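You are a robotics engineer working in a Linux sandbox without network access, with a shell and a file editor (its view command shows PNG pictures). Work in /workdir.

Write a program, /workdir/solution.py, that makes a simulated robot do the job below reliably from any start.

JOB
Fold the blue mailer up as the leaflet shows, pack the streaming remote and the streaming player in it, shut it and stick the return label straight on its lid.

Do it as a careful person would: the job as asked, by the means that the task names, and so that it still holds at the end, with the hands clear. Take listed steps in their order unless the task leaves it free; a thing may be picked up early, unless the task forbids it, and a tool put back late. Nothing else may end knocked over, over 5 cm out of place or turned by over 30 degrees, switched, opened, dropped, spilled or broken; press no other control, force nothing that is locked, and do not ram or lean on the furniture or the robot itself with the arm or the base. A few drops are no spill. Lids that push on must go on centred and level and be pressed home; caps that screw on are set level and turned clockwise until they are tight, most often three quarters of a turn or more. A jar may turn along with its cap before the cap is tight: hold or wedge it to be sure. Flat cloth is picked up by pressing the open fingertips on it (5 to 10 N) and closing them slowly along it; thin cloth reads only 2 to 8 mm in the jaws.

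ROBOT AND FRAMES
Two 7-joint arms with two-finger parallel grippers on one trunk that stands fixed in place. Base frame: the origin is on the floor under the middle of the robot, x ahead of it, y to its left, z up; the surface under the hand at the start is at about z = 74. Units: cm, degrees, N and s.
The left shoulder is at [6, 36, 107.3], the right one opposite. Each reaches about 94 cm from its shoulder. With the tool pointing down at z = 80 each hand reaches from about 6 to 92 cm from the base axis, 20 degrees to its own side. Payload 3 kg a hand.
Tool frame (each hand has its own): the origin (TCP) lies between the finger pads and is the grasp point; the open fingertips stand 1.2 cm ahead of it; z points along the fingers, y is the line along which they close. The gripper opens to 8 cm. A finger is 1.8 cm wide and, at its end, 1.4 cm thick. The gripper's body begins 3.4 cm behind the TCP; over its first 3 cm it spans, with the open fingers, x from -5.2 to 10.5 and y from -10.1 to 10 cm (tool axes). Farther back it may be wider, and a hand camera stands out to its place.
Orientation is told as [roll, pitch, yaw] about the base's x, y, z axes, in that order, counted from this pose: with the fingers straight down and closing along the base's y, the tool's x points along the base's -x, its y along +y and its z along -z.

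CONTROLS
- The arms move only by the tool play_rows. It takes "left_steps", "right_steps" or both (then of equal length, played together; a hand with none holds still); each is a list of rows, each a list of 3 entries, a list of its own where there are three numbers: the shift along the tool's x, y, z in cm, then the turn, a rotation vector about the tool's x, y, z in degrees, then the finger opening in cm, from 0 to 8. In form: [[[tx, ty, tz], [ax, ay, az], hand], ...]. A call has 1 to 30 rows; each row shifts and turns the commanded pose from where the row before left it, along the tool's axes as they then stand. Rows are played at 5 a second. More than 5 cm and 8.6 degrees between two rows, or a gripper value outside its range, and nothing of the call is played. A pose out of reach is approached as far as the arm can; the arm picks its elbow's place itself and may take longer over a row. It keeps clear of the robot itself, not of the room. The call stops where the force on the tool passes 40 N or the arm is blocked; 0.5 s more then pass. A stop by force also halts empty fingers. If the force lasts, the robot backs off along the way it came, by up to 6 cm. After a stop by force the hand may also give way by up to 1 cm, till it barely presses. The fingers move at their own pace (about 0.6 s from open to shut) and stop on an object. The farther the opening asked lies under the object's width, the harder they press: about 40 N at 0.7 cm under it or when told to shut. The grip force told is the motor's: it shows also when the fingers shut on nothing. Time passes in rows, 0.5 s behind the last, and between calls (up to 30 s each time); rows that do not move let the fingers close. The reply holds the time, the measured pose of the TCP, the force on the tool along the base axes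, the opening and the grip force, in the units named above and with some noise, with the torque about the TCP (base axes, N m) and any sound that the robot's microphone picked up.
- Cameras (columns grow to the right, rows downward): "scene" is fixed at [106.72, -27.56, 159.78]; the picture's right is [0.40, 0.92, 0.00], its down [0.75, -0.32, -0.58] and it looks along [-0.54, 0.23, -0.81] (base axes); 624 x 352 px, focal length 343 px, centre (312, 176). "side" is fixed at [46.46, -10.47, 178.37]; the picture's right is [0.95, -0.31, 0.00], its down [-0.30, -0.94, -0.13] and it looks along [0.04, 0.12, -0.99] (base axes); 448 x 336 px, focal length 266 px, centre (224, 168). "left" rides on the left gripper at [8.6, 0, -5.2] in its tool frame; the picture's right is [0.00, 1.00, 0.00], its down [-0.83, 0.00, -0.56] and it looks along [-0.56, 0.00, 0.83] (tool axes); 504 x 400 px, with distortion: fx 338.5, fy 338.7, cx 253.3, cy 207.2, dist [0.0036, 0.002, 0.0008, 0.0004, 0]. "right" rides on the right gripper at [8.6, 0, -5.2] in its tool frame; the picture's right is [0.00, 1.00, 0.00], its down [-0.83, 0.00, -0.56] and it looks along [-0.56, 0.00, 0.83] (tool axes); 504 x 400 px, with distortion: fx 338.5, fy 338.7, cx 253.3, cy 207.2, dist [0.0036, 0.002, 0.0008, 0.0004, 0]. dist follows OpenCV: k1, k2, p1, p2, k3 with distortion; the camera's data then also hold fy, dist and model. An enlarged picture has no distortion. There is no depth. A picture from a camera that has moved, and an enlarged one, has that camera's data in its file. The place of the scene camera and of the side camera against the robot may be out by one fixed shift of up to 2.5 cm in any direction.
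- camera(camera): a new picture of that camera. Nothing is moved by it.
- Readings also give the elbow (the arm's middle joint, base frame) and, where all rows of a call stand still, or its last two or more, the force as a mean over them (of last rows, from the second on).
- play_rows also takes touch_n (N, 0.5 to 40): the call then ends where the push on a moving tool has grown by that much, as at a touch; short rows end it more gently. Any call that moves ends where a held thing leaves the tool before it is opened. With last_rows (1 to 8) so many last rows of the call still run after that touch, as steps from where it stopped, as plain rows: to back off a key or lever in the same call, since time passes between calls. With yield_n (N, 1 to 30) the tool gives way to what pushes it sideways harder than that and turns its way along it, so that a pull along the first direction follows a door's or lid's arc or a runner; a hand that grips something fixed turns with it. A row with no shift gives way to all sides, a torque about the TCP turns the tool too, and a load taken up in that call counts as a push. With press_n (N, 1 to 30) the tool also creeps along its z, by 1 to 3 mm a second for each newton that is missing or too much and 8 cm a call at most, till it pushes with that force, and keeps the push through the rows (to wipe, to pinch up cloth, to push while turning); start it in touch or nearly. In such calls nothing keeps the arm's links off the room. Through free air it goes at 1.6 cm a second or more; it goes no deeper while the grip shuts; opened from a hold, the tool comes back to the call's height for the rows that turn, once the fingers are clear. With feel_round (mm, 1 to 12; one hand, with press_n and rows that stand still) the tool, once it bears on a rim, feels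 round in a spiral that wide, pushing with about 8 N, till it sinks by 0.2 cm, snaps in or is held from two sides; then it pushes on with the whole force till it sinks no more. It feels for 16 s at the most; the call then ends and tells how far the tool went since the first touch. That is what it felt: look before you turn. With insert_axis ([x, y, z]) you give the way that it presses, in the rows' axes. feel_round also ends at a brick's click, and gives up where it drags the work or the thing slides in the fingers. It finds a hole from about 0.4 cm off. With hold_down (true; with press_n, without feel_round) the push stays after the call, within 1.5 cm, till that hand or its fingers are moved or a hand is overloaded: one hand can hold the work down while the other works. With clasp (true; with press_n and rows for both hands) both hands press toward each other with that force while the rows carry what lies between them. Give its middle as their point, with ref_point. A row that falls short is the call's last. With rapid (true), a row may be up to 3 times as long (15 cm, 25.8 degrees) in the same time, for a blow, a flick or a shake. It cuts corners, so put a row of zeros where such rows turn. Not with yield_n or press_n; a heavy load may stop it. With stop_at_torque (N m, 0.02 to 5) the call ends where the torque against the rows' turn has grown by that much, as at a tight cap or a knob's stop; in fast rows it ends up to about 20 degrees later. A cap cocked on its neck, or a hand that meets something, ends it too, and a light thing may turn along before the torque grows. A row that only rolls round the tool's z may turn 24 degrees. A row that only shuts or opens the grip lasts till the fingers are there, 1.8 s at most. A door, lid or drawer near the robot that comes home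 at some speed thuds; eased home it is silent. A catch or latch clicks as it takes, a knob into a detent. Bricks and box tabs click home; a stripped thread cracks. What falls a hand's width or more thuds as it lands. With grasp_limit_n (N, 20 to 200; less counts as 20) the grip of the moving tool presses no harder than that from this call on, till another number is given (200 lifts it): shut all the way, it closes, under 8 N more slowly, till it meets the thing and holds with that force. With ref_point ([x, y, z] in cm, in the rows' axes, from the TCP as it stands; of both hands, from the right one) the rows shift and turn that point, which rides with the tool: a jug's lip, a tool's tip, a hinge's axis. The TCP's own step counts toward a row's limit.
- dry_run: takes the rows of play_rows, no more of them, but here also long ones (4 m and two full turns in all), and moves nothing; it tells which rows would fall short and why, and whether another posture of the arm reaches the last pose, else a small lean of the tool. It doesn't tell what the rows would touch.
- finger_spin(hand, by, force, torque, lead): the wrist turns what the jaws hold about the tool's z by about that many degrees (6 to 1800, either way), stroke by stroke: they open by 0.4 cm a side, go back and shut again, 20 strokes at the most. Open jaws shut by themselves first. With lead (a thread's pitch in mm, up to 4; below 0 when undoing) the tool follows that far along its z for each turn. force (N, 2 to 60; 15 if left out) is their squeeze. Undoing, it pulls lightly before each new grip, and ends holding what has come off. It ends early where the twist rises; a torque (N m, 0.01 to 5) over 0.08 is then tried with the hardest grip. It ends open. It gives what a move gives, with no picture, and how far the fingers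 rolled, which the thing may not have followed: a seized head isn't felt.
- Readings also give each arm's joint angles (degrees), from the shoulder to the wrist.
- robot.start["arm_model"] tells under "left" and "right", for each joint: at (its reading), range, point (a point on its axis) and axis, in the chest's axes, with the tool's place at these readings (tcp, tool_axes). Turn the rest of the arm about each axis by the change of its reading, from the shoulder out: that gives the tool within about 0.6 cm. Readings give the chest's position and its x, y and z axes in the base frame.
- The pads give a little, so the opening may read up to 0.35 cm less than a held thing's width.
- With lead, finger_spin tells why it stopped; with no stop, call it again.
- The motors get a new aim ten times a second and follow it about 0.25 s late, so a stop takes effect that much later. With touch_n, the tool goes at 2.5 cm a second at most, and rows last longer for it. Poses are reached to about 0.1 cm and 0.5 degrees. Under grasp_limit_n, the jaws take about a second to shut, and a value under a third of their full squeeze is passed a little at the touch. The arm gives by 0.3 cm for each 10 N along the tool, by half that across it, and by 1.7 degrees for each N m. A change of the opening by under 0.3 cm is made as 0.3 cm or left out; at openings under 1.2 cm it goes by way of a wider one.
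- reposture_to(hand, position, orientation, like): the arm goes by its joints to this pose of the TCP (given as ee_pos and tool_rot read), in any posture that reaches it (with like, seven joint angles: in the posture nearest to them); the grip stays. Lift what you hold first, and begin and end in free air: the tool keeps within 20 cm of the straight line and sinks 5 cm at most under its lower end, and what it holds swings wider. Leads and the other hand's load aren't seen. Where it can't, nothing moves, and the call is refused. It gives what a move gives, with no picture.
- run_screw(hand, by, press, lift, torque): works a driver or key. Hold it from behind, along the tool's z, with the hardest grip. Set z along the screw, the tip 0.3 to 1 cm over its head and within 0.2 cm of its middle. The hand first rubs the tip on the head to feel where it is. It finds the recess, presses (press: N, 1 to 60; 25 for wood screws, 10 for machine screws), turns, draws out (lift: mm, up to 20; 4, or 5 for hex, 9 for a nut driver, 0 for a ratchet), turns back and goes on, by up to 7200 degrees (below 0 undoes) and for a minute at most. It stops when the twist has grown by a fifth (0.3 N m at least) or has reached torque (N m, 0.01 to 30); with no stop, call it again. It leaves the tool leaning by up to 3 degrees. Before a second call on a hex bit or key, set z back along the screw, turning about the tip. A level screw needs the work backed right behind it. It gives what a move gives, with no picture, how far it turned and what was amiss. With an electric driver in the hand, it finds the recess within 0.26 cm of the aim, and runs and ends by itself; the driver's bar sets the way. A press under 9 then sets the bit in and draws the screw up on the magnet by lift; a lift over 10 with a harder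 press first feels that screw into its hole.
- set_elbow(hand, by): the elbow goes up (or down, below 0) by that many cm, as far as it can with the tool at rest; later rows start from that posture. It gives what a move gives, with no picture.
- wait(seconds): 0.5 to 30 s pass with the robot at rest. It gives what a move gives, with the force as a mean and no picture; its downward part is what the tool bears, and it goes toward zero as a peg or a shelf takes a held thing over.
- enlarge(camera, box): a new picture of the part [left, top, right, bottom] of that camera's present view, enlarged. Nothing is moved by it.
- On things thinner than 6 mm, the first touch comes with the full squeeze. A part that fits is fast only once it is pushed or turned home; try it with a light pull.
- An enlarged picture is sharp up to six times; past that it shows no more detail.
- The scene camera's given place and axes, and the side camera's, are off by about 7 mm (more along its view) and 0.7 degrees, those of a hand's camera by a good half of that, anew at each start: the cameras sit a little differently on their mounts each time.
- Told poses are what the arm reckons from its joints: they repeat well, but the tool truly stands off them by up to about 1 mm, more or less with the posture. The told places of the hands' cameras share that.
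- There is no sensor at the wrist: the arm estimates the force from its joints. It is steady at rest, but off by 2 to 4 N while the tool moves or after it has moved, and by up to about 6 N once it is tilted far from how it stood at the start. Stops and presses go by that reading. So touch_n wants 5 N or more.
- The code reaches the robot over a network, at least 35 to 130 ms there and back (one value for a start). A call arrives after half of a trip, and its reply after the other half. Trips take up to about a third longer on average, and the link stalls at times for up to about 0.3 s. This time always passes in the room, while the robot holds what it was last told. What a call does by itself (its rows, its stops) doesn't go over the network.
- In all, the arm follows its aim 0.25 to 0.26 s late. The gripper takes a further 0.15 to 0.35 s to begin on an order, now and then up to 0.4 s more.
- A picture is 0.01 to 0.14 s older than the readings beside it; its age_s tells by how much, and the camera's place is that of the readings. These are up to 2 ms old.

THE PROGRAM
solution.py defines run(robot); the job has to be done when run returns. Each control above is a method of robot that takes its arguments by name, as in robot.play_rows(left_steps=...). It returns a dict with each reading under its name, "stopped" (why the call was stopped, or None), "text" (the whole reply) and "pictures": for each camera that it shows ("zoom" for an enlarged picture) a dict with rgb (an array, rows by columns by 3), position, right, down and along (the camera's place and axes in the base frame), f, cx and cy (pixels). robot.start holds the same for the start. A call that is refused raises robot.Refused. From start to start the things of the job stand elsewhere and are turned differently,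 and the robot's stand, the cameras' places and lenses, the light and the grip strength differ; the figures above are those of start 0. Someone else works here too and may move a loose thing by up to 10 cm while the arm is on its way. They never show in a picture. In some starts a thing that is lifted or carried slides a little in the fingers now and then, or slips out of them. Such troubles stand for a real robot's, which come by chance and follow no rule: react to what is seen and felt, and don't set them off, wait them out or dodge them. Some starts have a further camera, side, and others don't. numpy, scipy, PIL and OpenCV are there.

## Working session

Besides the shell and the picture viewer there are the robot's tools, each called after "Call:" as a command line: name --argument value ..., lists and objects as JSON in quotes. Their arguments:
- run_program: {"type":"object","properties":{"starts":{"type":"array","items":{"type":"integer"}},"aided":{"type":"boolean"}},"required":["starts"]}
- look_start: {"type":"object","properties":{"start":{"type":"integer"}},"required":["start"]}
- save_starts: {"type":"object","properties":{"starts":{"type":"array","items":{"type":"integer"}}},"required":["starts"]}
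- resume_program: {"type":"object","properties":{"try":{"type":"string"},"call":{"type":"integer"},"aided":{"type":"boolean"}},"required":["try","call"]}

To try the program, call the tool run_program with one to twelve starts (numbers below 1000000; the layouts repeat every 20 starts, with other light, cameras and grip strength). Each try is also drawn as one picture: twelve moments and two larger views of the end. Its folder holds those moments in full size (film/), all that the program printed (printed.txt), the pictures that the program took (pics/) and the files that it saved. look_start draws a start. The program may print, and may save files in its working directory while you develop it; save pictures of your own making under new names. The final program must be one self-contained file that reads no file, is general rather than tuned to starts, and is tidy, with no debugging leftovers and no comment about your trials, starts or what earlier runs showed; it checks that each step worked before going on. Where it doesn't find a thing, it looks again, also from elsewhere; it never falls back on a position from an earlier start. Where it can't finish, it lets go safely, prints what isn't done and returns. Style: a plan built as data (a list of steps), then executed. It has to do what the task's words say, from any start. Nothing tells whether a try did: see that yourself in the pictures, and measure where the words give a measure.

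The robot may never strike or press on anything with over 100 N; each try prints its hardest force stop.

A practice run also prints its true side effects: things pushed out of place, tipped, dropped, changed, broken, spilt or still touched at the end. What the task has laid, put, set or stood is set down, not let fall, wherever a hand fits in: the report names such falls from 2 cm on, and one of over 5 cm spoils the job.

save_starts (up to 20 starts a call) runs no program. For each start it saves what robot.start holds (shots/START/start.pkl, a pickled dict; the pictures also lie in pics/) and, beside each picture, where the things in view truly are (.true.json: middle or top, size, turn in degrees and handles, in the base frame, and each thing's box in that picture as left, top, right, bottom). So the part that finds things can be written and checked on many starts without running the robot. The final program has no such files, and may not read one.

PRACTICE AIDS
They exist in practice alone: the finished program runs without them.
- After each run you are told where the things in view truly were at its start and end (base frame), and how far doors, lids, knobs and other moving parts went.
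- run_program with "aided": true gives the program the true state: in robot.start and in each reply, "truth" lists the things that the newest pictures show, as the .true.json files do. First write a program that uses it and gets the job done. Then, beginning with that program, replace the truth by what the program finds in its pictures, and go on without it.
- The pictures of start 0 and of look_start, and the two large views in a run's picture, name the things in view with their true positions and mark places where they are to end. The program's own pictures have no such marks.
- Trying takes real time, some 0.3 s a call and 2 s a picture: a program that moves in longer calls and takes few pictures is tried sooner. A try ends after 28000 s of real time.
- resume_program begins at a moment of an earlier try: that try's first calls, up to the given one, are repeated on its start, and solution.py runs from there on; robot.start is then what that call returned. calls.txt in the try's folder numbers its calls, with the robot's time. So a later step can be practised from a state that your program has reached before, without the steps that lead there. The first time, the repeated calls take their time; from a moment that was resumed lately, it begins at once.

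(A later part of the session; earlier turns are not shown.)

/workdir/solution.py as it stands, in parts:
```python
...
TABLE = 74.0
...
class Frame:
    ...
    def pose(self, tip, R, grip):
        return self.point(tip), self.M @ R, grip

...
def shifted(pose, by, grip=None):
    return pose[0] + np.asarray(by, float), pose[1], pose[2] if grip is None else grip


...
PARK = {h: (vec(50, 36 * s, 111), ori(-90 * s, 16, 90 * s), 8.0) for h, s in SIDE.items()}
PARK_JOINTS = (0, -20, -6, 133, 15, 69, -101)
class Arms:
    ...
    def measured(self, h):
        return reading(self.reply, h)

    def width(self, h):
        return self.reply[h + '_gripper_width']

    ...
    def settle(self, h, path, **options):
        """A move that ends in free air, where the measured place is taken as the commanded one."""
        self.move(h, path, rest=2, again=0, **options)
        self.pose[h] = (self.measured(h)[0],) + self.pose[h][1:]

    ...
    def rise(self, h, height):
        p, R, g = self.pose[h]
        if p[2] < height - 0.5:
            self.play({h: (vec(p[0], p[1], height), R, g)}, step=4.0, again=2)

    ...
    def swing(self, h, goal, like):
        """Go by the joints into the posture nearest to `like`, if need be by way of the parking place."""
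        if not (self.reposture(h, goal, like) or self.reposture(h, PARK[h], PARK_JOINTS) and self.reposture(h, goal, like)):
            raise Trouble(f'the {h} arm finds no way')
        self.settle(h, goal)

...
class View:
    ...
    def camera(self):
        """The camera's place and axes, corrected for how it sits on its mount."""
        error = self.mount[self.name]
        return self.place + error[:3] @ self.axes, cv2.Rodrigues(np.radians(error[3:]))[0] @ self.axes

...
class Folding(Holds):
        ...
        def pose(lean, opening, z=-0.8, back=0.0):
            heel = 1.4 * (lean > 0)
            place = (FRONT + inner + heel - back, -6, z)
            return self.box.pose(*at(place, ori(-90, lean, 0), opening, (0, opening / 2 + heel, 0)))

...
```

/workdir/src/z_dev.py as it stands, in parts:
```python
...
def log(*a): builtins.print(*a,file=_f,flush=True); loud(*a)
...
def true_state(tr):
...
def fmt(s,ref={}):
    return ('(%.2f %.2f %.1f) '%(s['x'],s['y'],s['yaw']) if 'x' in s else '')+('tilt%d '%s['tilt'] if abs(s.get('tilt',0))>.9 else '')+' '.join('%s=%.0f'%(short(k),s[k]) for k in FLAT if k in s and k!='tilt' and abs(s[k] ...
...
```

View /workdir/v/a.png

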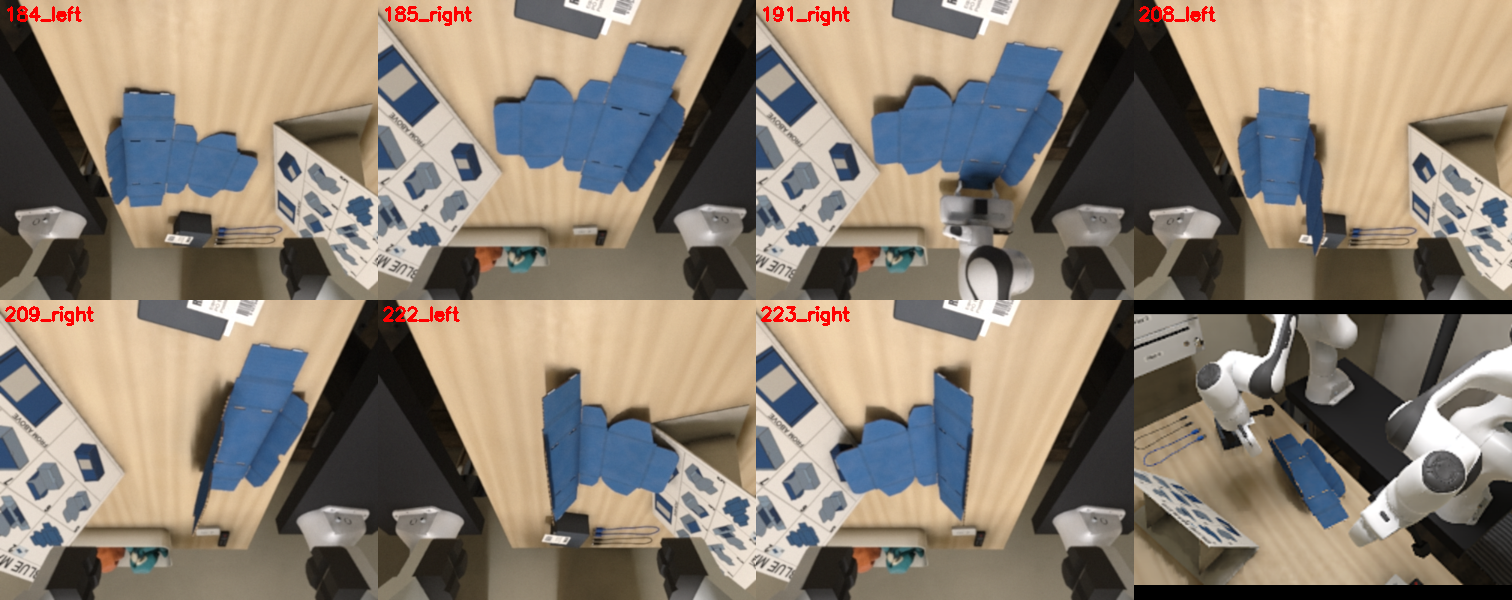

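```bash
cd /workdir && cat mk; echo ------; cat src/z_dev.py; echo ------; cat lab.py | head -90; echo ------; cat reg.py | head -70; echo -----; cat lg; echo ----; cat lo; echo ----; cat ed.py; ls src; grep -n "UPRIGHT" solution.py | head
```

```text
#!/usr/bin/env python3
"mk [final] [last=N] [loud=a,b] [from=RUNDIR:STEP[@CALL],...] [exp=e.py]"
import sys,glob,pickle,base64,py_compile
o=dict(a.split('=') for a in sys.argv[1:] if '=' in a)
s=''.join(open(f).read() for f in sorted(glob.glob('/workdir/src/[a-f]_*.py')))
if 'final' not in sys.argv:
    res=[]
    for item in filter(None,o.get('from','').split(',')):
        r,k=item.split(':'); k,_,n=k.partition('@'); d,=glob.glob(f'/workdir/runs/{r}*'); S=pickle.load(open(d+'/snap.pkl','rb'))[int(k)]; S['job'].setdefault('end',60)
        if n:
            C=pickle.load(open(d+'/calls.pkl','rb')); S['n']=n=int(n); S['job']['state']=C['look',n][5]; S['job']['locked']=C['look',n][6]; S['reply']={a:b for a,b in C[max(m for m in C if isinstance(m,int) and m<=n)][2].items() if a!='truth'}
        res.append((int(k),S)); print('resume',d.split('/')[-1],'call',S['n'],'t',S['reply']['t'])
    res=res and base64.b64encode(pickle.dumps(res)).decode()
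    s+=open('/workdir/src/z_dev.py').read()+(open(o['exp']).read() if 'exp' in o else '')+f"RESUME={res!r}\nLAST={o.get('last',99)}\nLOUD=[{o.get('loud','')}]\n"
open('/workdir/solution.py','w').write(s); py_compile.compile('/workdir/solution.py',doraise=True)
------


# ---------------------------------------------------------------- development only
import builtins, pickle, sys, time, base64, traceback
np.set_printoptions(precision=2,suppress=True,linewidth=170)
_f=open('log.txt','w')
_g=open('loud.txt','w')
def loud(*a): builtins.print(*a,file=_g,flush=True)
def log(*a): builtins.print(*a,file=_f,flush=True); loud(*a)
def print(*a): log('PRINT',*a); builtins.print(*a)
SH={'front wall':'front','back wall':'back','lid':'lid','tuck flap':'tuck'}
for _n,_s in SIDE.items(): SH.update({_n+' '+a:(b,_s) for a,b in (('inner wall','inner'),('wall top','top'),('outer wall','outer'),('front ear','front ear'),('back ear','back ear'),('lid wing','wing'))})
def short(k): return k[0].upper() if k in('front','back') else k if isinstance(k,str) else 'LR'[k[1]<0]+''.join(w[0] for w in k[0].split()).upper()
PIV={'back wall':(5.39,0),'front wall':(-5.41,0),'left outer wall':(0,9.33),'right outer wall':(0,-9.33)}
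def true_state(tr):
    A={t['name']:t for t in (tr['things'] if isinstance(tr,dict) else tr)}; s={SH[n[12:]]:t['now'] for n,t in A.items() if 'now' in t and n.startswith('blue')}
    m=A.get('blue mailer')
    if m: s.update(x=m['centre'][0],y=m['centre'][1],yaw=m['yaw']+90,tilt=m['tilt'])
    a=[(0,0)]*bool(m)+[p for n,p in PIV.items() if 'blue mailer '+n in A]; b=([m['centre'][:2]] if m else [])+[A['blue mailer '+n]['pivot'][:2] for n in PIV if 'blue mailer '+n in A]
    if len(a)>2:
        a=np.array(a,float);b=np.array(b); a0=a-a.mean(0);b0=b-b.mean(0)
        th=np.degrees(np.arctan2((a0[:,0]*b0[:,1]-a0[:,1]*b0[:,0]).sum(),(a0*b0).sum())); s['x'],s['y']=b.mean(0)-rot(Z,th)[:2,:2]@a.mean(0); s['yaw']=th
    return s,A
def fmt(s,ref={}):
    return ('(%.2f %.2f %.1f) '%(s['x'],s['y'],s['yaw']) if 'x' in s else '')+('tilt%d '%s['tilt'] if abs(s.get('tilt',0))>.9 else '')+' '.join('%s=%.0f'%(short(k),s[k]) for k in FLAT if k in s and k!='tilt' and abs(s[k]-ref.get(k,0))>3.5)
class Count:
    def __init__(s,r): s.r=r; s.n=0; s.start=r.start; s.Refused=r.Refused; s.loud=0; s.T={}; s.shots=[]; s.calls={}
    def __getattr__(s,k):
        f=getattr(s.r,k)
        def g(**kw):
            try: out=f(**kw); s.n+=1
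            except s.Refused as e: log(f'  REFUSED@{s.n}',k,str(e)[:60],kw.get('position')); raise
            if k=='camera':
                s.shots.append((s.n,kw['camera'],{a:b for a,b in out['pictures'][kw['camera']].items() if a!='rgb'},{a:b for a,b in s.job.arms.reply.items() if a not in('pictures','truth')},out.get('truth')))
                if 'truth' in out: t,A=true_state(out['truth']); s.T.update(t); s.A=A
                return out
            s.calls[s.n]=(k,kw,{a:b for a,b in out.items() if a!='pictures'})
            fr=sys._getframe(1); w=[]
            while fr and len(w)<2:
                if fr.f_code.co_name not in('call','play','both','move','settle','grip','travel','rise','swing'): w.append(fr.f_code.co_name+':%d'%fr.f_lineno)
                fr=fr.f_back
            if out['stopped']: log(f'  STOP@{s.n}',w[0],out['stopped'][:110])
            for l in out['text'].split('\n'):
                if not l.startswith(('t:','left','right','chest','stop')) and (k=='play_rows' or 'heard' in l): log(f'  >>@{s.n}',w[0],l[:150])
            H=[h for h in HANDS if h+'_steps' in kw or kw.get('hand')==h]
            F=max(np.linalg.norm(out[h+'_contact_force']) for h in H)
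            if s.job.state and min(reading(out,h)[0][2] for h in H)<104:
                B=s.job.box; (log if F>36 else loud)(f'   [{w[0]} @{s.n}]',*[f"{h[0]}:{B.local(reading(out,h)[0]).round(1)} F{(np.array(out[h+'_contact_force'])@B.M).round().astype(int)} g{out[h+'_gripper_width']:.2f}" for h in H],
                    '|',fmt(true_state(out['truth'])[0],s.job.shape) if 'truth' in out else '')
            return out
        return g
class Dev(Job):
    def look(s,changed=(),more=()):
        s.robot.T={}; before=dict(s.state)
        try: Job.look(s,changed,more)
        finally:
            T=s.robot.T; e=s.state; s.robot.calls['look',s.robot.n]=(before,dict(s.shape),dict(changed),dict(T),sum(s.arms.parked(h) for h in HANDS)+len(more),dict(e),dict(s.locked))
            log(f'  look@{s.robot.n} m{"/".join("%.0f"%m for m in MIS)}',fmt(e,{**s.shape,**dict.fromkeys(dict(changed),999)}),*(['| err (%.2f %.2f %.1f)'%(e['x']-T['x'],e['y']-T['y'],e['yaw']-T['yaw'])] if 'x' in T else []),
                *['%s%+.0f'%(short(k),e[k]-T[k]) for k in PANELS if k in T and abs(e[k]-T[k])>3.5],'tilt%d'%T['tilt'] if T.get('tilt') else ''); MIS.clear()
MIS=[]; _mis=Fit.misfit
def misfit(s,st): MIS.append(_mis(s,st)); return MIS[-1]
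Fit.misfit=misfit
_fs=find_slab
def find_slab(views,slab,z,where):
    p=_fs(views,slab,z,where); A=getattr(ROBOT,'A',{}); t=[t for n,t in A.items() if n.endswith(slab.name[4:])]
    log(f'  find@{ROBOT.n}',slab.name,p and (p.o.round(2).tolist(),round(p.yaw,1)),*(['true',t[0]['centre'],wrap(t[0]['yaw']+90,0,180),'tilt',t[0]['tilt']] if t else []))
    return p
_attempt=attempt; SNAP={}; TRIES={}
def attempt(job,step):
    k=PLAN.index(step); R=job.robot; R.loud=k in LOUD
    SNAP.setdefault(k,dict(n=R.n,job={a:getattr(job,a) for a in('mount','shape','locked','state','edge','end','clear')},feeder=job.feeder and (job.feeder.o,job.feeder.yaw),x={},place={s.name:p and (p.o,p.yaw) for s,p in job.place.items()},
        reply={a:b for a,b in job.arms.reply.items() if a not in('pictures','truth')},pose=job.arms.pose))
    SNAP[k]=pickle.loads(pickle.dumps(SNAP[k])); pickle.dump(SNAP,open('snap.pkl','wb'))
    log(f'== {k} {step.what} @{R.n} t{job.arms.reply["t"]:.0f} real{time.time()-T0:.0f}')
    TRIES[k]=TRIES.get(k,0)+1
    if TRIES[k]>3 and 'truth' in R.start: raise Trouble('dev: skipped')
    _attempt(job,step)
    if k==0: log('  edge %.2f end %.1f'%(job.edge,job.end),*[m.round(1) for m in job.mount.values()])
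def run(robot):
    global ROBOT,T0
    T0=time.time(); first=0; ROBOT=R=Count(robot)
    RESUME=robot.start['t']>0 and globals()['RESUME']
    if RESUME:
        first,S=min(pickle.loads(base64.b64decode(RESUME)),key=lambda r:abs(r[1]['reply']['t']-robot.start['t'])); R.start=S['reply']; R.n=S['n']
    job=R.job=Dev(R)
    if RESUME:
        job.__dict__.update(S['job']); job.arms.pose=S['pose']; job.feeder=Frame(*(S.get('feeder') or S['place'][LABEL.name])); job.place={s:S['place'][s.name] and Frame(*S['place'][s.name]) for s in(REMOTE,PLAYER,LABEL) if s.name in S['place']}
    if RESUME and 'truth' in robot.start:
        t=true_state(robot.start['truth'])[0]; log('resumed',fmt(t,job.state))
        if any(abs(t[k]-job.state[k])>(1 if k in('x','y') else 25) for k in t if k in job.state): log('DIVERGED'); return
    try: EXP(job) if 'EXP' in globals() else execute(job,PLAN[first:LAST+1])
    except Exception: log(traceback.format_exc()); raise
    finally: pickle.dump(R.calls,open('calls.pkl','wb')); pickle.dump(R.shots,open('shots.pkl','wb')); log(f'END @{R.n} real{time.time()-T0:.0f}')
------
import pickle,sys
from w import *
for r in sys.argv[1:]:
    R=Run(r); C=pickle.load(open(R.d+'/calls.pkl','rb')); n0=R.snap[21]['n']; n1=R.snap[22]['n'] if 22 in R.snap else n0+30; print(r); last=None
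    for n in range(n0,n1):
        if n in C and 'truth' in C[n][2]:
            s,A=true_state(C[n][2]['truth']); l=A.get('return label')
            if l and 'x' in s:
                B=Frame((s['x'],s['y'],74),s['yaw']); p=B.local(l['centre']); tip=B.local(reading(C[n][2],'right')[0])
                if abs(tip[1]+2)<8 or abs(p[1]+2)<8 and last is not None and abs(p-last).max()>.3: print('  ',n,'label',p.round(1),round(l['yaw']+90-s['yaw']),'tilt',l['tilt'],'tip',tip.round(1),C[n][2]['right_gripper_width'],C[n][2]['right_contact_force'])
                last=p
------
"regression of look() over saved runs"
from w import *
import os
from multiprocessing import Pool
os.environ['OMP_NUM_THREADS']='1'; cv2.setNumThreads(1)
def lockd(s): return {('outer',s):90,('top',s):80,('inner',s):100,('front ear',s):90,('back ear',s):90}
def one(a):
    r,n=a; R=Run(r); C=pickle.load(open(R.d+'/calls.pkl','rb')); rec=C['look',n]
    before,shape,changed,T,k,e=rec[:6]; before={'tilt':0.,**before}; shape={'tilt':0.,**shape}
    m=max(x for x in C if isinstance(x,int) and x<=n); T={**true_state(C[m][2]['truth'])[0],**T} if 'truth' in C[m][2] else T
    if len(rec)>6: fixed=rec[6]
    else:
        fixed={}
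        for s in (1,-1):
            if T.get(('inner',s),0)>80 or shape['inner',s]>80 or changed.get(('inner',s),0)>80 and '085' not in r or r=='086_start12' and n>396 and s<0: fixed.update(lockd(s))
        if ('outer',1) in fixed and ('outer',-1) in fixed: fixed.update(front=89,back=88)
    if int(r[:3])<96:
        for name in PANELS:
            if shape[name]==0 and not(name in('back','lid') and before['back']>6): before[name]=0.0
        for s in (1,-1):
            if changed.get(('outer',s))==35: changed['inner',s]=2
    J=Bench.__new__(Bench); vs={v.name:v for v in R.before(n,k)}; J.state,J.shape,J.locked=before,shape,fixed; J.view=lambda h:vs[h]
    J.arms=type('A',(),{'parked':lambda s,h:h in vs})(); t=time.time(); M=[]
    def mis(s,st): M.append(_m(s,st)); return M[-1]
    Fit.misfit=mis
    try: J.look(changed); bad=''
    except Trouble: bad='FAIL'
    e=J.state; err=[e[k]-T[k] for k in('x','y','yaw')] if 'x' in T else [0,0,0]
    off=['%s%+.0f'%(short(k),e[k]-T[k]) for k in FLAT if k in T and abs(e[k]-T[k])>(5 if isinstance(k,str) else 9)]
    flag=bad or off or max(abs(err[0]),abs(err[1]),abs(err[2])/4)>.25 or len(M)>1
    return (f'{r} {n} k{k} m{"/".join("%.0f"%m for m in M)} {time.time()-t:.0f}s {bad} (%.2f %.2f %.1f) '%tuple(err)+' '.join(off)) if flag else time.time()-t
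_m=Fit.misfit
if __name__=='__main__':
    jobs=[]
    for r in sys.argv[1:]:
        if ':' in r: jobs+=[(r.split(':')[0],int(n)) for n in r.split(':')[1].split(',')]
        else: jobs+=[(r,k[1]) for k in pickle.load(open(glob.glob(f'/workdir/runs/{r}*')[0]+'/calls.pkl','rb')) if isinstance(k,tuple)]
    out=Pool(2).map(one,jobs,1); ok=[o for o in out if not isinstance(o,str)]
    print(*[o for o in out if isinstance(o,str)],sep='\n'); print(len(ok),'fine, mean time %.1f'%np.mean(ok or [0]))
-----
#!/bin/bash
# lg [firststep] [width]
n=$(ls -d /workdir/runs/* | tail -1 | xargs basename | cut -d_ -f1)
for d in /workdir/runs/${n}_*; do echo $d; awk -v k="${1:-0}" '/^== /{on=($2>=k)} on||/^PRINT|STOP|^END/' $d/log.txt | grep -v 'Not done' | cut -c1-${2:-200}; done
----
#!/bin/bash
# lo RUN_start STEP [width]
awk -v k="$2" '/^== /{on=($2==k)} on' /workdir/runs/$1*/loud.txt | cut -c1-${3:-220}
----
def sub(f,a,b,n=1):
    f='/workdir/src/'+{'a':'a_core','b':'b_eyes','c':'c_things','d':'d_steps','e':'e_pack','f':'f_plan','z':'z_dev'}[f]+'.py'
    s=open(f).read(); assert s.count(a)==n,(f,a,s.count(a)); open(f,'w').write(s.replace(a,b))
a_core.py
b_eyes.py
c_things.py
d_steps.py
e_pack.py
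f_plan.py
z_dev.py
599:HIGH, UPRIGHT = (6.0, 3.8, 29), (3.1, 3.8, 0)                # holds on the front wall: along, height, lean
856:            self.pinch_front(s, UPRIGHT)
```

```bash
cd /workdir && sed -n 98,240p solution.py; sed -n 310,384p solution.py
```

```text
class Arms:
    """Both arms. A pose is (point between the fingertips, tool axes, opening) in the base frame."""

    def __init__(self, robot):
        self.robot, self.reply, self.clicks = robot, robot.start, 0
        self.pose = {h: self.measured(h) for h in HANDS}

    def measured(self, h):
        return reading(self.reply, h)

    def width(self, h):
        return self.reply[h + '_gripper_width']

    def force(self, h):
        return np.array(self.reply[h + '_contact_force'])

    def call(self, control, **arguments):
        """Use a control, and count the clicks that were heard meanwhile."""
        reply = getattr(self.robot, control)(**arguments)
        self.clicks += reply['text'].partition('heard:')[2].split('\n')[0].count('click')
        return reply

    def resync(self, h):
        self.pose[h] = self.measured(h)[:2] + (self.pose[h][2],)

    def split(self, paths, step, turn):
        """The poses of each path, one for each row, with all hands in step."""
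        paths = {h: [p] if isinstance(p, tuple) else list(p) for h, p in paths.items()}
        poses = {h: [self.pose[h]] for h in paths}
        for k in range(max(map(len, paths.values()))):
            legs = {h: (poses[h][-1], path[min(k, len(path) - 1)]) for h, path in paths.items()}
            spins = {h: Rotation.from_matrix(a[1].T @ b[1]).as_rotvec() for h, (a, b) in legs.items()}
            n = int(np.ceil(max(max(np.linalg.norm(tcp(b) - tcp(a)) / step, np.degrees(np.linalg.norm(spins[h])) / turn, 1)
                                for h, (a, b) in legs.items())))
            for h, ((p, R, g), (q, _, opening)) in legs.items():
                poses[h] += [(p + (q - p) * f, R @ Rotation.from_rotvec(spins[h] * f).as_matrix(), g + (opening - g) * f)
                             for f in np.arange(1, n + 1) / n]
        return {h: path[1:] for h, path in poses.items()}

    def play(self, paths, step=3.0, turn=8.0, rest=0, again=0, **options):
        """Take each hand through its poses, going on `again` times after a stop. Returns why it stopped for good, or None."""
        poses = {h: path + path[-1:] * rest for h, path in self.split(paths, step, turn).items()}
        while all(poses.values()):
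            rows = {h + '_steps': [row(a, b) for a, b in zip([self.pose[h]] + path, path[:30])] for h, path in poses.items()}
            self.reply = self.call('play_rows', **rows, **options)
            short = re.search(r'out of reach.*short by ([\d.]+) cm.*', self.reply['text'])
            stopped = self.reply['stopped'] or short and short[0]
            found = re.search(r'row (\d+)', stopped or '')
            done = int(found[1]) - 1 if found else 30
            for h, path in poses.items():
                self.pose[h], poses[h] = path[:done + bool(found)][-1], path[done:]
            if stopped:
                for h in poses:
                    self.resync(h)
                again -= 0.1 if 'held thing' in stopped or short and float(short[1]) < 1 else 1
                if not found or again <= -1:
                    return stopped
                if short:
                    poses = {h: path[1:] for h, path in poses.items()}
                if all(poses.values()):
                    poses = {h: lead + poses[h][1:] for h, lead in self.split({h: p[0] for h, p in poses.items()}, 0.3, 2.0).items()}
        return None

    def both(self, paths, again=2, **options):
        """A move that has to run to its end."""
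        stopped = self.play(paths, again=again, **options)
        if stopped:
            raise Trouble(stopped)

    def move(self, h, path, **options):
        self.both({h: path}, **options)

    def settle(self, h, path, **options):
        """A move that ends in free air, where the measured place is taken as the commanded one."""
        self.move(h, path, rest=2, again=0, **options)
        self.pose[h] = (self.measured(h)[0],) + self.pose[h][1:]

    def grip(self, h, opening, **options):
        self.move(h, self.pose[h][:2] + (opening,), rest=2, **options)

    def rise(self, h, height):
        p, R, g = self.pose[h]
        if p[2] < height - 0.5:
            self.play({h: (vec(p[0], p[1], height), R, g)}, step=4.0, again=2)

    def reposture(self, h, goal, like):
        """Go by the joints to the goal or, if the arm finds no way there, to a place a little above it. Returns whether it went."""
        angles = Rotation.from_matrix(goal[1] @ DOWN).as_euler('xyz', degrees=True).tolist()
        for off in ((0, 0, 0), (0, 0, 5), (-3, 0, 2), (0, 3, 7), (0, -3, 7)):
            try:
                self.reply = self.call('reposture_to', hand=h, position=(tcp(goal) + off).tolist(), orientation=angles, like=list(like))
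            except self.robot.Refused:
                continue
            self.resync(h)
            return True
        return False

    def swing(self, h, goal, like):
        """Go by the joints into the posture nearest to `like`, if need be by way of the parking place."""
        if not (self.reposture(h, goal, like) or self.reposture(h, PARK[h], PARK_JOINTS) and self.reposture(h, goal, like)):
            raise Trouble(f'the {h} arm finds no way')
        self.settle(h, goal)

    def parked(self, h):
        return np.linalg.norm(self.pose[h][0] - PARK[h][0]) < 1

    def park(self, h, height):
        """Up to `height`, then by the joints to the side, which also leaves the wrist unflipped."""
        if not self.parked(h):
            self.rise(h, height)
            self.swing(h, PARK[h], PARK_JOINTS)

    @staticmethod
    def heading(h, R):
        """The tool's yaw, counted within the range that this wrist turns through."""
        x, y, z, w = Rotation.from_matrix(R @ DOWN).as_quat()
        return wrap(np.degrees(2 * np.arctan2(z, w)), -105.0 * SIDE[h])

    def travel(self, h, goal, height):
        """Up to `height`, across while turning the way the wrist allows, and down to the goal."""
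        self.rise(h, height)
        if abs(self.reply[h + '_joint angles'][4]) > 100:
            height = max(height, TABLE + 26)
            self.park(h, height)
        top, R, g = self.pose[h]
        q, S, opening = goal
        over = vec(q[0], q[1], max(q[2], height))
        a, b = self.heading(h, R), self.heading(h, S)
        lean = [Rotation.from_matrix(T @ ori(yaw).T).as_rotvec() for T, yaw in ((R, a), (S, b))]
        n = int(abs(b - a) // 45) + 1
        path = []
        for f in np.arange(1, n + 1) / n:
            tilt = Rotation.from_rotvec(lean[0] + (lean[1] - lean[0]) * f).as_matrix()
            path.append((top + (over - top) * f, tilt @ ori(a + (b - a) * f), opening))
        self.settle(h, path + [goal], step=4.0)


# ---------------------------------------------------------------- seeing

LENS, LENS_AXIS = vec(8.6, 0, -6.4), vec(-0.56, 0, 0.83)       # a hand's camera, from between its fingertips
HAND_BALLS = [(0, y, -7.5, 4.3) for y in (-7.5, -4, 0, 4, 7.5)] + [(8.8, 0, -7.5, 3), (5, 0, -9.5, 2.2), (0, 0, -13, 7.5), (0, 0, -20, 7.5)]
    return rgb[..., 2] < np.interp(rgb[..., 0], (0.45, 0.8), (0.9, 1.2)) * rgb[..., 0]


class Fit:
    """Matches a shape to pictures. The shape turns a state and an eye's place into polygons."""

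    def __init__(self, shape, views, mask, signal):
        self.shape, self.views = shape, views
        self.signals = [signal(v.rgb) for v in views]
        self.masks = [mask(v.rgb) for v in views]
        self.bare = [is_warm(v.rgb) & ~m for v, m in zip(views, self.masks)]

    @staticmethod
    def outlines(view, faces):
        return np.split(view.project(np.vstack(faces)), np.cumsum([len(f) for f in faces])[:-1])

    def shading(self, view, state, size, zoom):
        """A small picture of how light the faces should be: light from above leaves the upright ones dark."""
        faces, picture = self.shape(state, view.place), np.zeros(size, np.float32)
        a, b, c = np.array([face[:3] for face in faces]).transpose(1, 0, 2)
        normal, middle = np.cross(b - a, c - b), np.array([face.sum(0) / len(face) for face in faces])
        upward = normal[:, 2] / np.linalg.norm(normal, axis=1) * np.sign(np.sum(normal * (view.place - a), axis=1))
        tones, outlines = np.interp(upward, (0, 0.25, 1), (0.36, 0.6, 1)), self.outlines(view, faces)
        for k in np.argsort(2 * middle[:, 2] - np.linalg.norm(middle - view.place, axis=1)):
            cv2.fillPoly(picture, [np.rint(outlines[k] * (16 * zoom)).astype(np.int32)], tones[k], shift=4)
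        return picture

    def scorer(self, state):
        """A function of the state: the area (cm², summed over the views) that the shape covers rightly, less what it covers wrongly."""
        middle, layers = vec(state['x'], state['y'], TABLE), []
        for view, mask, bare in zip(self.views, self.masks, self.bare):
            zoom = min(1.0, 3.5 / view.scale(middle))
            area, tone = view.free / (zoom * view.scale(middle)) ** 2, view.rgb[..., 2]
            full = np.dstack([np.select([mask, bare], [1, -1], -0.3) * area, mask * area, tone / np.percentile(np.append(tone[mask], 1), 85)])
            small = cv2.warpAffine(full.astype(np.float32), np.diag([zoom, zoom, 1])[:2], tuple(int(n * zoom) for n in mask.shape[::-1]))
            layers.append((view, zoom, *cv2.split(small)))

        def score(s):
            total = 0.0
            for view, zoom, vote, weight, tone in layers:
                shading = self.shading(view, s, vote.shape, zoom)
                on = np.flatnonzero(shading)
                total += vote.take(on).sum() - weight.take(on) @ np.clip(2.5 * np.abs(shading.take(on) - tone.take(on)) - 0.3, 0, 0.8)
            return total

        return score

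    def misfit(self, state):
        """The largest area (cm²) in any view where the picture and the shape disagree, in and close around the shape."""
        areas = []
        for view, mask, bare in zip(self.views, self.masks, self.bare):
            scale, shape = view.scale(vec(state['x'], state['y'], TABLE)), cover(mask.shape, self.outlines(view, self.shape(state, view.place)))
            near = cv2.distanceTransform(1 - shape, cv2.DIST_L2, 3) < 3 * scale
            patch = cv2.connectedComponents(mask.astype(np.uint8))[1]
            joined = mask & np.isin(patch, patch[shape > 0])
            wrong = (np.where(shape, bare, joined) & near & (view.free > 0)).astype(np.uint8)
            areas.append(cv2.morphologyEx(wrong, cv2.MORPH_OPEN, np.ones((int(0.9 * scale),) * 2, np.uint8)).sum() / scale ** 2)
        return max(areas)

    def search(self, state, spread, rounds=(1.0, 1.0, 0.5, 0.25, 0.12)):
        """Rough fit: try each value in turn over its spread, in ever finer steps."""
        score, guess = self.scorer(state), state

        def worth(s):
            return score(s) - sum(((s[k] - guess[k]) / spread[k]) ** 2 for k in spread)

        best = worth(state)
        for fine in rounds:
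            for key, width in spread.items():
                for trial in [{**state, key: state[key] + d * width * fine / 4} for d in (-4, -3, -2, -1, 1, 2, 3, 4)]:
                    value = worth(trial)
                    if value > best:
                        best, state = value, trial
        return state
```

```bash
cd /workdir && cp -r src src_v1 && ./mk final && cmp solution.py final_v1.py && echo "sources match final_v1" && ./mk last=6 && cat w.py | head -50
```

```text
sources match final_v1
"offline: views of a run"
import pickle,sys,time,glob,numpy as np,cv2
G={}; exec(''.join(open(f).read() for f in sorted(glob.glob('/workdir/src/[a-f]_*.py'))),G)
_z=open('/workdir/src/z_dev.py').read(); exec(_z[_z.index("SH={"):_z.index("class Count")],G); globals().update(G)
np.set_printoptions(precision=2,suppress=True,linewidth=170)
class Run:
    def __init__(s,r):
        s.d,=glob.glob(f'/workdir/runs/{r}*'); s.shots=pickle.load(open(s.d+'/shots.pkl','rb')); s.snap=pickle.load(open(s.d+'/snap.pkl','rb'))
        s.mount=s.snap[max(s.snap)]['job']['mount']; s.ns=[a[0] for a in s.shots]
        s.files=sorted(glob.glob(s.d+'/pics/*.png'),key=lambda f:int(f.split('/')[-1].split('_')[0]))[-len(s.ns):]
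    def view(s,n):
        n,c,p,reply,tr=s.shots[s.ns.index(n)]; f=[s.files[s.ns.index(n)]]; assert c in f[0]
        v=View(c,{**p,'rgb':cv2.imread(f[0])[...,::-1]},reply,s.mount); v.truth=tr; v.n=n; v.reply=reply; return v
    def before(s,n,k=2): return [s.view(m) for m in s.ns if m<=n][-k:] if k>9 else [s.view(m) for m in [m for m in s.ns if m<=n][-k:]]
def draw(v,faces=(),col=(255,255,0),k=1,mask=None,crop=None):
    im=np.clip(v.rgb*(205,175,130)*(.6+.4*v.free[...,None]),0,255).astype('u1')
    if mask is not None: im[mask]=(255,0,0)
    im=cv2.resize(im,None,fx=k,fy=k,interpolation=cv2.INTER_CUBIC)
    for f in faces: cv2.polylines(im,[np.rint(((v.project(f)+.5)*k-.5)*16).astype('i4')],True,col,1,cv2.LINE_AA,4)
    if crop:
        c=(v.project(np.vstack(faces)).mean(0)*k).astype(int); im=im[max(0,c[1]-crop[1]):c[1]+crop[1],max(0,c[0]-crop[0]):c[0]+crop[0]]
    return im
def sheet(ims,cols,f='/workdir/v/a.png'):
    H=max(i.shape[0] for i in ims);W=max(i.shape[1] for i in ims); S=np.zeros((H*-(-len(ims)//cols),W*cols,3),'u1')
    for k,i in enumerate(ims): S[k//cols*H:k//cols*H+i.shape[0],k%cols*W:k%cols*W+i.shape[1]]=i
    cv2.imwrite(f,S[...,::-1])
def wrong(v,s): return (cover(v.free.shape,Fit.outlines(v,mailer_faces(s,v.place)))!=is_blue(v.rgb))&(v.free>0)

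def relook(R,n,state,shape,changed,k=2):
    "the program's look on saved pictures"
    J=Bench.__new__(Bench); vs={v.name:v for v in R.before(n,k)}; J.state,J.shape=state,shape; J.view=lambda h:vs[h]
    J.arms=type('A',(),{'parked':lambda s,h:h in vs})(); t=time.time()
    try: J.look(changed); m=Fit(mailer_faces,list(vs.values()),*BLUE).misfit(J.state)
    except Trouble: m=-1
    return J.state,m,time.time()-t
```

Call:
run_program --starts '[510]' --aided true

```text
start 510: the program ran to its end; ended at 438 s after 207 calls; force stops 1, the hardest at 40 N; side effects: none; picture: runs/103_start510/film.png
truly, at the start (base frame, cm): blue mailer middle [43.6, -6.7, 74.1], turned -123.0 degrees; streaming remote middle [37.6, 30.5, 74.8], turned 105.0 degrees; blue mailer inside top [43.9, -6.9, 74.3], turned -123.0 degrees; streaming player middle [52.0, 26.8, 74.8], turned -85.0 degrees; return label middle [46.1, -36.0, 81.5], turned -105.0 degrees; blue mailer right lid wing middle [52.0, -24.4, 74.1], turned to 0.0 degrees (shut 90.0, open 0.0); label feeder middle [50.0, -37.1, 77.7], turned -105.0 degrees; blue mailer tuck flap middle [64.1, -19.9, 74.1], turned to -0.0 degrees (shut 90.0, open 0.0); blue mailer lid middle [57.5, -15.6, 74.1], turned to -0.0 degrees (shut 90.0, open 0.0); blue mailer right back ear middle [44.4, -20.7, 74.1], turned to 0.0 degrees (shut 90.0, open 0.0); blue mailer back wall middle [50.6, -11.2, 74.1], turned to -0.0 degrees (shut 90.0, open 0.0); blue mailer left inner wall middle [53.8, 9.1, 74.1], turned to 0.0 degrees (shut 90.0, open 0.0); blue mailer left front ear middle [42.8, 7.3, 74.1], turned to -0.0 degrees (shut 90.0, open 0.0); blue mailer left wall top middle [52.0, 6.4, 74.1],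 turned to 0.0 degrees (shut 90.0, open 0.0); blue mailer left lid wing middle [63.2, -6.9, 74.1], turned to 0.0 degrees (shut 90.0, open 0.0); network plug middle [61.6, -43.8, 74.6], turned 90.0 degrees
truly, at the end (base frame, cm): blue mailer middle [53.9, 0.2, 74.2], turned -89.0 degrees; streaming remote middle [37.4, 52.6, 74.8], turned -180.0 degrees; blue mailer inside top [54.3, 0.2, 74.3], turned -89.0 degrees; streaming player middle [44.0, 44.3, 74.8], turned -85.0 degrees; return label middle [46.1, -36.0, 81.5], turned -105.0 degrees; bottom letter boxes door middle [59.7, -60.6, 107.0], turned to 0.0 degrees (shut 0.0, open 105.0); label feeder middle [50.0, -37.1, 77.7], turned -105.0 degrees; blue mailer left lid wing middle [63.0, 10.8, 84.6], turned to 0.1 degrees (shut 90.0, open 0.0); network plug middle [61.6, -43.8, 74.6], turned 90.0 degrees; blue mailer right lid wing middle [63.5, -9.9, 84.6], turned to 0.1 degrees (shut 90.0, open 0.0); network plug middle [61.6, -48.2, 74.6], turned 90.0 degrees; blue mailer left inner wall middle [53.4, 19.0, 74.1], turned to 0.2 degrees (shut 90.0, open 0.0); teal t-shirt middle [67.9, 53.3, 78.1], its own corners (two of the hem, then the upper outer ends) [[74.4, 53.3, 74.6], [68.3, 53.1, 74.6], [64.5, 62.7, 74.6], [73.0, 45.2, 74.6]], the middle of its top edge [60.4, 56.2, 75.1], 18% lying open; blue mailer right inner wall middle [54.4, -18.6, 74.2], turned to 0.0 degrees (shut 90.0, open 0.0); power plug middle [61.8, -53.8, 74.5], turned 90.0 degrees; blue mailer left front ear middle [47.3, 11.3, 76.9], turned to -16.8 degrees (shut 90.0, open 0.0)
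truly, parts that move: blue mailer right lid wing turns from 90 (shut) to 0 (open) degrees: 0 at the start, 0 to 0.1 on the way, 0.1 at the end; blue mailer tuck flap turns from 90 (shut) to 0 (open) degrees: -0 at the start, -0 to 3.2 on the way, 1.3 at the end; blue mailer lid turns from 90 (shut) to 0 (open) degrees: -0 at the start, -0 to 19.9 on the way, 6.7 at the end; blue mailer right back ear turns from 90 (shut) to 0 (open) degrees: 0 at the start, -1.2 to 0.1 on the way, -1.1 at the end; blue mailer back wall turns from 90 (shut) to 0 (open) degrees: -0 at the start, -0.2 to 137.6 on the way, 65.8 at the end; blue mailer left inner wall turns from 90 (shut) to 0 (open) degrees: 0 at the start, 0 to 1.8 on the way, 0.2 at the end; blue mailer left front ear turns from 90 (shut) to 0 (open) degrees: -0 at the start, -37.4 to -0 on the way, -16.8 at the end; blue mailer left wall top turns from 90 (shut) to 0 (open) degrees: 0 at the start, -0.2 to 1.7 on the way, -0.2 at the end
The mailer is folded, packed, shut and labelled.
```

```bash
cd /workdir && ./lg 4 200; ./lo 103_start510 5 230 | tail -14; ./lo 103_start510 6 230
```

```text
/workdir/runs/103_start510
  STOP@68 drag:846 stopped in row 11 (right hand): the force on the tool passed its limit at 40 N (the readings are from after th
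== 4 bend the back wall @107 t214 real240
  look@111 m0 (27.46 -3.99 -8.9) F=52 | err (-0.08 -0.15 0.1) 
  look@113 m0 (26.45 -4.03 -9.4) F=52 | err (-0.10 -0.13 0.2) 
  look@123 m1 (26.30 -4.05 -9.6) F=60 B=11 lid=8 | err (-0.06 -0.15 -0.1) F+9 
  look@125 m0 (29.49 -4.01 -9.1) F=52 B=9 lid=7 | err (-0.04 -0.11 0.2) 
  look@130 m0 (33.31 -4.09 -9.2) F=51 B=9 lid=7 | err (-0.02 -0.09 0.1) 
  look@135 m0 (36.89 -4.14 -9.1) F=51 B=8 lid=8 | err (-0.01 -0.06 0.1) 
  look@140 m0 (38.25 -4.23 -9.1) F=51 B=8 lid=7 | err (-0.03 -0.09 0.1) 
  look@145 m0 (38.89 -4.33 -9.1) F=51 B=8 lid=7 | err (-0.01 -0.09 0.1) 
  look@147 m0 (39.21 -4.30 -9.1) F=51 B=8 lid=7 | err (0.00 -0.10 0.2) 
  look@153 m0 (39.26 -4.26 -9.2) tilt9 F=51 B=9 lid=6 | err (-0.04 -0.06 -0.2) tilt10
== 5 raise the back wall @153 t305 real389
  look@158 m0 (39.23 -4.30 -9.1) F=51 B=8 lid=7 | err (0.00 -0.09 0.1) 
  look@174 m0 (39.21 -4.22 -9.3) F=51 B=70 lid=8 | err (0.01 -0.02 -0.3) 
== 6 crease the front wall @174 t360 real455
  look@187 m0 (53.14 0.15 -0.6) F=52 B=64 | err (0.04 -0.05 0.4) 
  STOP@194 crease_front:965 stopped in row 16 (right hand): the force on the tool changed by as much as was asked; the commanded pose now 
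  STOP@195 crease_front:965 stopped in row 7 (right hand): the force on the tool changed by as much as was asked; the commanded pose now l
  look@206 m0 (53.96 0.21 1.5) F=87 B=64 LFE=-17 RFE=-17 | err (0.06 0.01 0.5) 
PRINT The mailer is folded, packed, shut and labelled.
END @206 real551
   [hold_down:773 @156] l:[ 0.  17.6  0.7] F[ 0 -1  2] g7.01 | (39.23 -4.20 -9.3) F=51 B=10 lid=5
   [hold_down:774 @157] l:[ 0.  17.6  0.6] F[-4 -1 20] g7.01 | (39.23 -4.20 -9.3) F=51 B=10 lid=5
  look@158 m0 (39.23 -4.30 -9.1) F=51 B=8 lid=7 | err (0.00 -0.09 0.1) 
   [raise_back:952 @159] r:[28.8 -3.   1.1] F[-1  1  0] g0.00 | (39.21 -4.19 -9.3) F=51 lid=5
   [raise_back:953 @160] r:[27.3 -3.   1.2] F[ 2 -1  0] g0.00 | (39.21 -4.19 -9.3) F=51 lid=5
   [raise_back:954 @161] r:[14.8 -2.9 17.1] F[ 3 -1 -1] g0.00 | (39.20 -4.18 -9.1) tilt5 B=49 lid=19
   [raise_back:956 @162] r:[-2.  -3.  10.1] F[2 0 2] g0.00 | (39.20 -4.20 -9.4) F=51 B=122 lid=14
   [raise_back:956 @163] r:[-4.8 -2.9  6.9] F[2 0 2] g0.00 | (39.20 -4.20 -9.4) F=51 B=138 lid=20
   [raise_back:957 @164] r:[16.7 -3.  20.5] F[-1 -1  0] g0.00 | (39.20 -4.20 -9.4) F=51 B=71 lid=8
   [raise_back:957 @165] r:[18.1 -3.  22. ] F[ 0 -1 -1] g0.00 | (39.20 -4.20 -9.4) F=51 B=71 lid=8
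   [let_up:785 @166] l:[-0.  19.   5.3] F[ 0 -1  0] g7.01 | (39.20 -4.20 -9.4) F=51 B=71 lid=8
   [park:209 @167] l:[ 0.1 18.9 26.2] F[ 0 -1  0] g7.01 | (39.19 -4.21 -9.4) B=71 lid=8
   [park:209 @170] r:[18.1 -3.  26.2] F[-1 -2 -1] g0.00 | (39.21 -4.20 -9.5) F=51 B=71 lid=8
  look@174 m0 (39.21 -4.22 -9.3) F=51 B=70 lid=8 | err (0.01 -0.02 -0.3) 
== 6 crease the front wall @174 t360 real455
   [pinch:790 @175] l:[-7.6  3.1  7.2] F[0 0 0] g4.99 | (39.20 -4.20 -9.4) F=51
   [pinch:791 @176] l:[-6.5  3.1  3.1] F[-1  0  0] g4.99 | (39.20 -4.20 -9.4) F=51
   [pinch:792 @177] l:[-6.5  3.1  3.1] F[-2  0 -1] g1.22 | (40.60 -4.50 -10.5) F=51
   [pinch:793 @178] l:[-6.3  2.9  3.6] F[ 2 -1 11] g0.29 | (39.60 -4.26 -8.7) F=71 B=67
   [pinch_front:809 @179] l:[-6.5  3.1  3.8] F[-1  0  0] g0.29 | (39.28 -4.00 -8.6) tilt1 F=72 B=67
   [slide:858 @180] l:[5.5 8.3 3.9] F[-2  0  0] g0.29 | (52.48 0.20 0.2) tilt1 F=71 B=66
   [unpinch:799 @181] l:[-6.5  3.2  3.9] F[-2  0 -1] g4.99 | (53.10 0.16 -0.6) B=66
   [unpinch:800 @182] l:[-8.   3.1  8.6] F[ 0 -1 -3] g4.99 | (53.10 0.16 -0.6) B=66
   [park:209 @183] l:[-8.   3.1 27.3] F[ 0 -1 -1] g4.99 | (53.11 0.17 -0.6) B=66
  look@187 m0 (53.14 0.15 -0.6) F=52 B=64 | err (0.04 -0.05 0.4) 
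   [hold_down:771 @188] l:[-0.1 18.9  5.9] F[-1  0  1] g6.88 | (53.11 0.17 -0.6) B=66
   [hold_down:772 @189] l:[ 0.  17.5  2.2] F[-2 -1  1] g6.88 | (53.11 0.17 -0.6) B=66
   [hold_down:773 @190] l:[ 0.  17.5  0.7] F[ 0 -1  1] g6.88 | (53.11 0.17 -0.6) B=66
   [hold_down:774 @191] l:[ 0.  17.5  0.6] F[-6  0 22] g6.88 | (53.11 0.17 -0.6) B=66
   [crease_front:964 @192] r:[-10.5  -3.9   3. ] F[-1 -1  0] g0.00 | (53.10 0.16 -0.6) B=66
   [crease_front:965 @193] r:[-3.8 -4.1  4.6] F[-5 -1  2] g0.00 | (53.38 0.16 0.4) F=118 B=66
  STOP@194 crease_front:965 stopped in row 16 (right hand): the force on the tool changed by as much as was asked; the commanded pose now 
   [crease_front:965 @194] r:[-1.8 -3.9  3.2] F[-4  1  7] g0.00 | (53.74 0.20 1.0) F=143 B=66 LFE=-14 RFE=-14
  STOP@195 crease_front:965 stopped in row 7 (right hand): the force on the tool changed by as much as was asked; the commanded pose now l
   [crease_front:965 @195] r:[-1.4 -3.9  3. ] F[-5 -1  7] g0.00 | (53.92 0.20 1.4) F=146 B=66 LFE=-22 RFE=-22
   [crease_front:965 @196] r:[-1.1 -3.9  2.5] F[-4 -6 32] g0.00 | (53.92 0.20 1.4) F=153 B=66 LFE=-37 RFE=-37
   [crease_front:967 @197] r:[-8.8 -4.   4.3] F[ 1 -1  2] g0.00 | (53.92 0.20 1.4) F=86 B=66 LFE=-17 RFE=-17
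   [let_up:785 @198] l:[ 0.  18.9  5.1] F[-1 -1 -1] g6.88 | (53.88 0.22 1.6) F=86 B=66 LFE=-17 RFE=-17
   [park:209 @199] l:[ 0.  19.  27.4] F[ 0 -2 -1] g6.88 | (53.88 0.22 1.6) F=86 B=66 LFE=-17 RFE=-17
   [park:209 @202] r:[-8.7 -3.9 27. ] F[ 0  0 -2] g0.00 | (53.90 0.23 1.4) F=86 B=66 LFE=-17 RFE=-17
  look@206 m0 (53.96 0.21 1.5) F=87 B=64 LFE=-17 RFE=-17 | err (0.06 0.01 0.5) 
PRINT The mailer is folded, packed, shut and labelled.
END @206 real551
```

```bash
cd /workdir && sed -n 174,187p runs/103_start510/calls.txt | tr '\n' '|'; echo; cat > e.py <<'E'

def EXP(job):
    arms, h = job.arms, 'left'
    def tell(w):
        out = job.robot.camera(camera='right')
        s = true_state(out['truth'])[0]
        log(w, arms.measured(h)[0].round(1), arms.width(h), fmt(s))
    tell('open')
    arms.settle(h, shifted(arms.pose[h], -5 * arms.pose[h][1][:, 2]), step=1.2)
    tell('drawn back')
    arms.rise(h, TABLE + 27.3)
    tell('risen')
    arms.swing(h, PARK[h], PARK_JOINTS)
    tell('parked')
E
python3 - <<'E'
import glob
s=''.join(open(f).read() for f in sorted(glob.glob('/workdir/src/[a-f]_*.py')))+open('/workdir/src/z_dev.py').read()+open('/workdir/e.py').read()+"RESUME=''\nLAST=99\nLOUD=[]\n"
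open('/workdir/solution.py','w').write(s)
E
python3 -m py_compile solution.py && echo ok
```

```text
174 360.3 s camera|175 365.6 s play_rows|176 367.6 s play_rows|177 369.3 s play_rows|178 370.7 s play_rows|179 373.7 s play_rows|180 378.3 s play_rows|181 380.5 s play_rows|182 382.5 s play_rows|183 384.1 s play_rows|184 388.6 s reposture_to|185 389.8 s play_rows|186 389.9 s camera|187 390.0 s camera|
ok
```

Call:
resume_program --try "102_start510" --call 182 --aided true

```text
start 510: the program ran to its end; ended at 390 s after 8 calls; force stops 1, the hardest at 40 N; side effects: none; picture: runs/104_start510/film.png
truly, at the start (base frame, cm): blue mailer middle [43.6, -6.7, 74.1], turned -123.0 degrees; streaming remote middle [37.6, 30.5, 74.8], turned 105.0 degrees; blue mailer inside top [43.9, -6.9, 74.3], turned -123.0 degrees; streaming player middle [52.0, 26.8, 74.8], turned -85.0 degrees; return label middle [46.1, -36.0, 81.5], turned -105.0 degrees; blue mailer right lid wing middle [52.0, -24.4, 74.1], turned to 0.0 degrees (shut 90.0, open 0.0); label feeder middle [50.0, -37.1, 77.7], turned -105.0 degrees; blue mailer tuck flap middle [64.1, -19.9, 74.1], turned to -0.0 degrees (shut 90.0, open 0.0); blue mailer lid middle [57.5, -15.6, 74.1], turned to -0.0 degrees (shut 90.0, open 0.0); blue mailer right back ear middle [44.4, -20.7, 74.1], turned to 0.0 degrees (shut 90.0, open 0.0); blue mailer back wall middle [50.6, -11.2, 74.1], turned to -0.0 degrees (shut 90.0, open 0.0); blue mailer left inner wall middle [53.8, 9.1, 74.1], turned to 0.0 degrees (shut 90.0, open 0.0); blue mailer left front ear middle [42.8, 7.3, 74.1], turned to -0.0 degrees (shut 90.0, open 0.0); blue mailer left wall top middle [52.0, 6.4, 74.1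], turned to 0.0 degrees (shut 90.0, open 0.0); blue mailer left lid wing middle [63.2, -6.9, 74.1], turned to 0.0 degrees (shut 90.0, open 0.0); network plug middle [61.6, -43.8, 74.6], turned 90.0 degrees
truly, at the end (base frame, cm): blue mailer middle [49.4, 0.1, 78.3], turned -90.0 degrees; streaming remote middle [37.4, 52.5, 74.8], turned 180.0 degrees; blue mailer inside top [49.8, 0.1, 78.1], turned -90.0 degrees; streaming player middle [44.1, 44.2, 74.8], turned -85.0 degrees; return label middle [46.1, -36.0, 81.5], turned -105.0 degrees; bottom letter boxes door middle [59.7, -60.6, 107.0], turned to 0.0 degrees (shut 0.0, open 105.0); label feeder middle [50.0, -37.1, 77.7], turned -105.0 degrees; blue mailer left front ear middle [46.2, 11.5, 85.2], turned to 0.0 degrees (shut 90.0, open 0.0); blue mailer right front ear middle [46.3, -11.3, 85.2], turned to 0.0 degrees (shut 90.0, open 0.0); blue mailer left inner wall middle [49.3, 18.9, 78.3], turned to 0.1 degrees (shut 90.0, open 0.0); blue mailer right inner wall middle [49.5, -18.7, 78.3], turned to -0.0 degrees (shut 90.0, open 0.0); blue mailer left wall top middle [49.3, 15.7, 78.3], turned to -0.2 degrees (shut 90.0, open 0.0); blue mailer right wall top middle [49.5, -15.5, 78.3], turned to -0.0 degrees (shut 90.0, open 0.0); network plug middle [61.6, -43.8, 74.6], turned 90.0 degrees; network plug middle [61.6, -48.2, 74.6], turned 90.0 degrees; blue mailer left outer wall middle [49.3, 12.4, 78.3], turned to 0.3 degrees (shut 90.0, open 0.0)
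truly, parts that move: blue mailer right lid wing turns from 90 (shut) to 0 (open) degrees: 0 at the start, 0 to 0.1 on the way, 0.1 at the end; blue mailer tuck flap turns from 90 (shut) to 0 (open) degrees: -0 at the start, -0 to 3.4 on the way, 1.3 at the end; blue mailer lid turns from 90 (shut) to 0 (open) degrees: -0 at the start, -0 to 23.8 on the way, 8.7 at the end; blue mailer right back ear turns from 90 (shut) to 0 (open) degrees: 0 at the start, -1.3 to 0.1 on the way, -1.3 at the end; blue mailer back wall turns from 90 (shut) to 0 (open) degrees: -0 at the start, -0.4 to 136.4 on the way, 63.6 at the end; blue mailer left inner wall turns from 90 (shut) to 0 (open) degrees: 0 at the start, 0 to 2.1 on the way, 0.1 at the end; blue mailer left front ear turns from 90 (shut) to 0 (open) degrees: -0 at the start, -0 to -0 on the way, 0 at the end; blue mailer left wall top turns from 90 (shut) to 0 (open) degrees: 0 at the start, -0.2 to 1.9 on the way, -0.2 at the end
```

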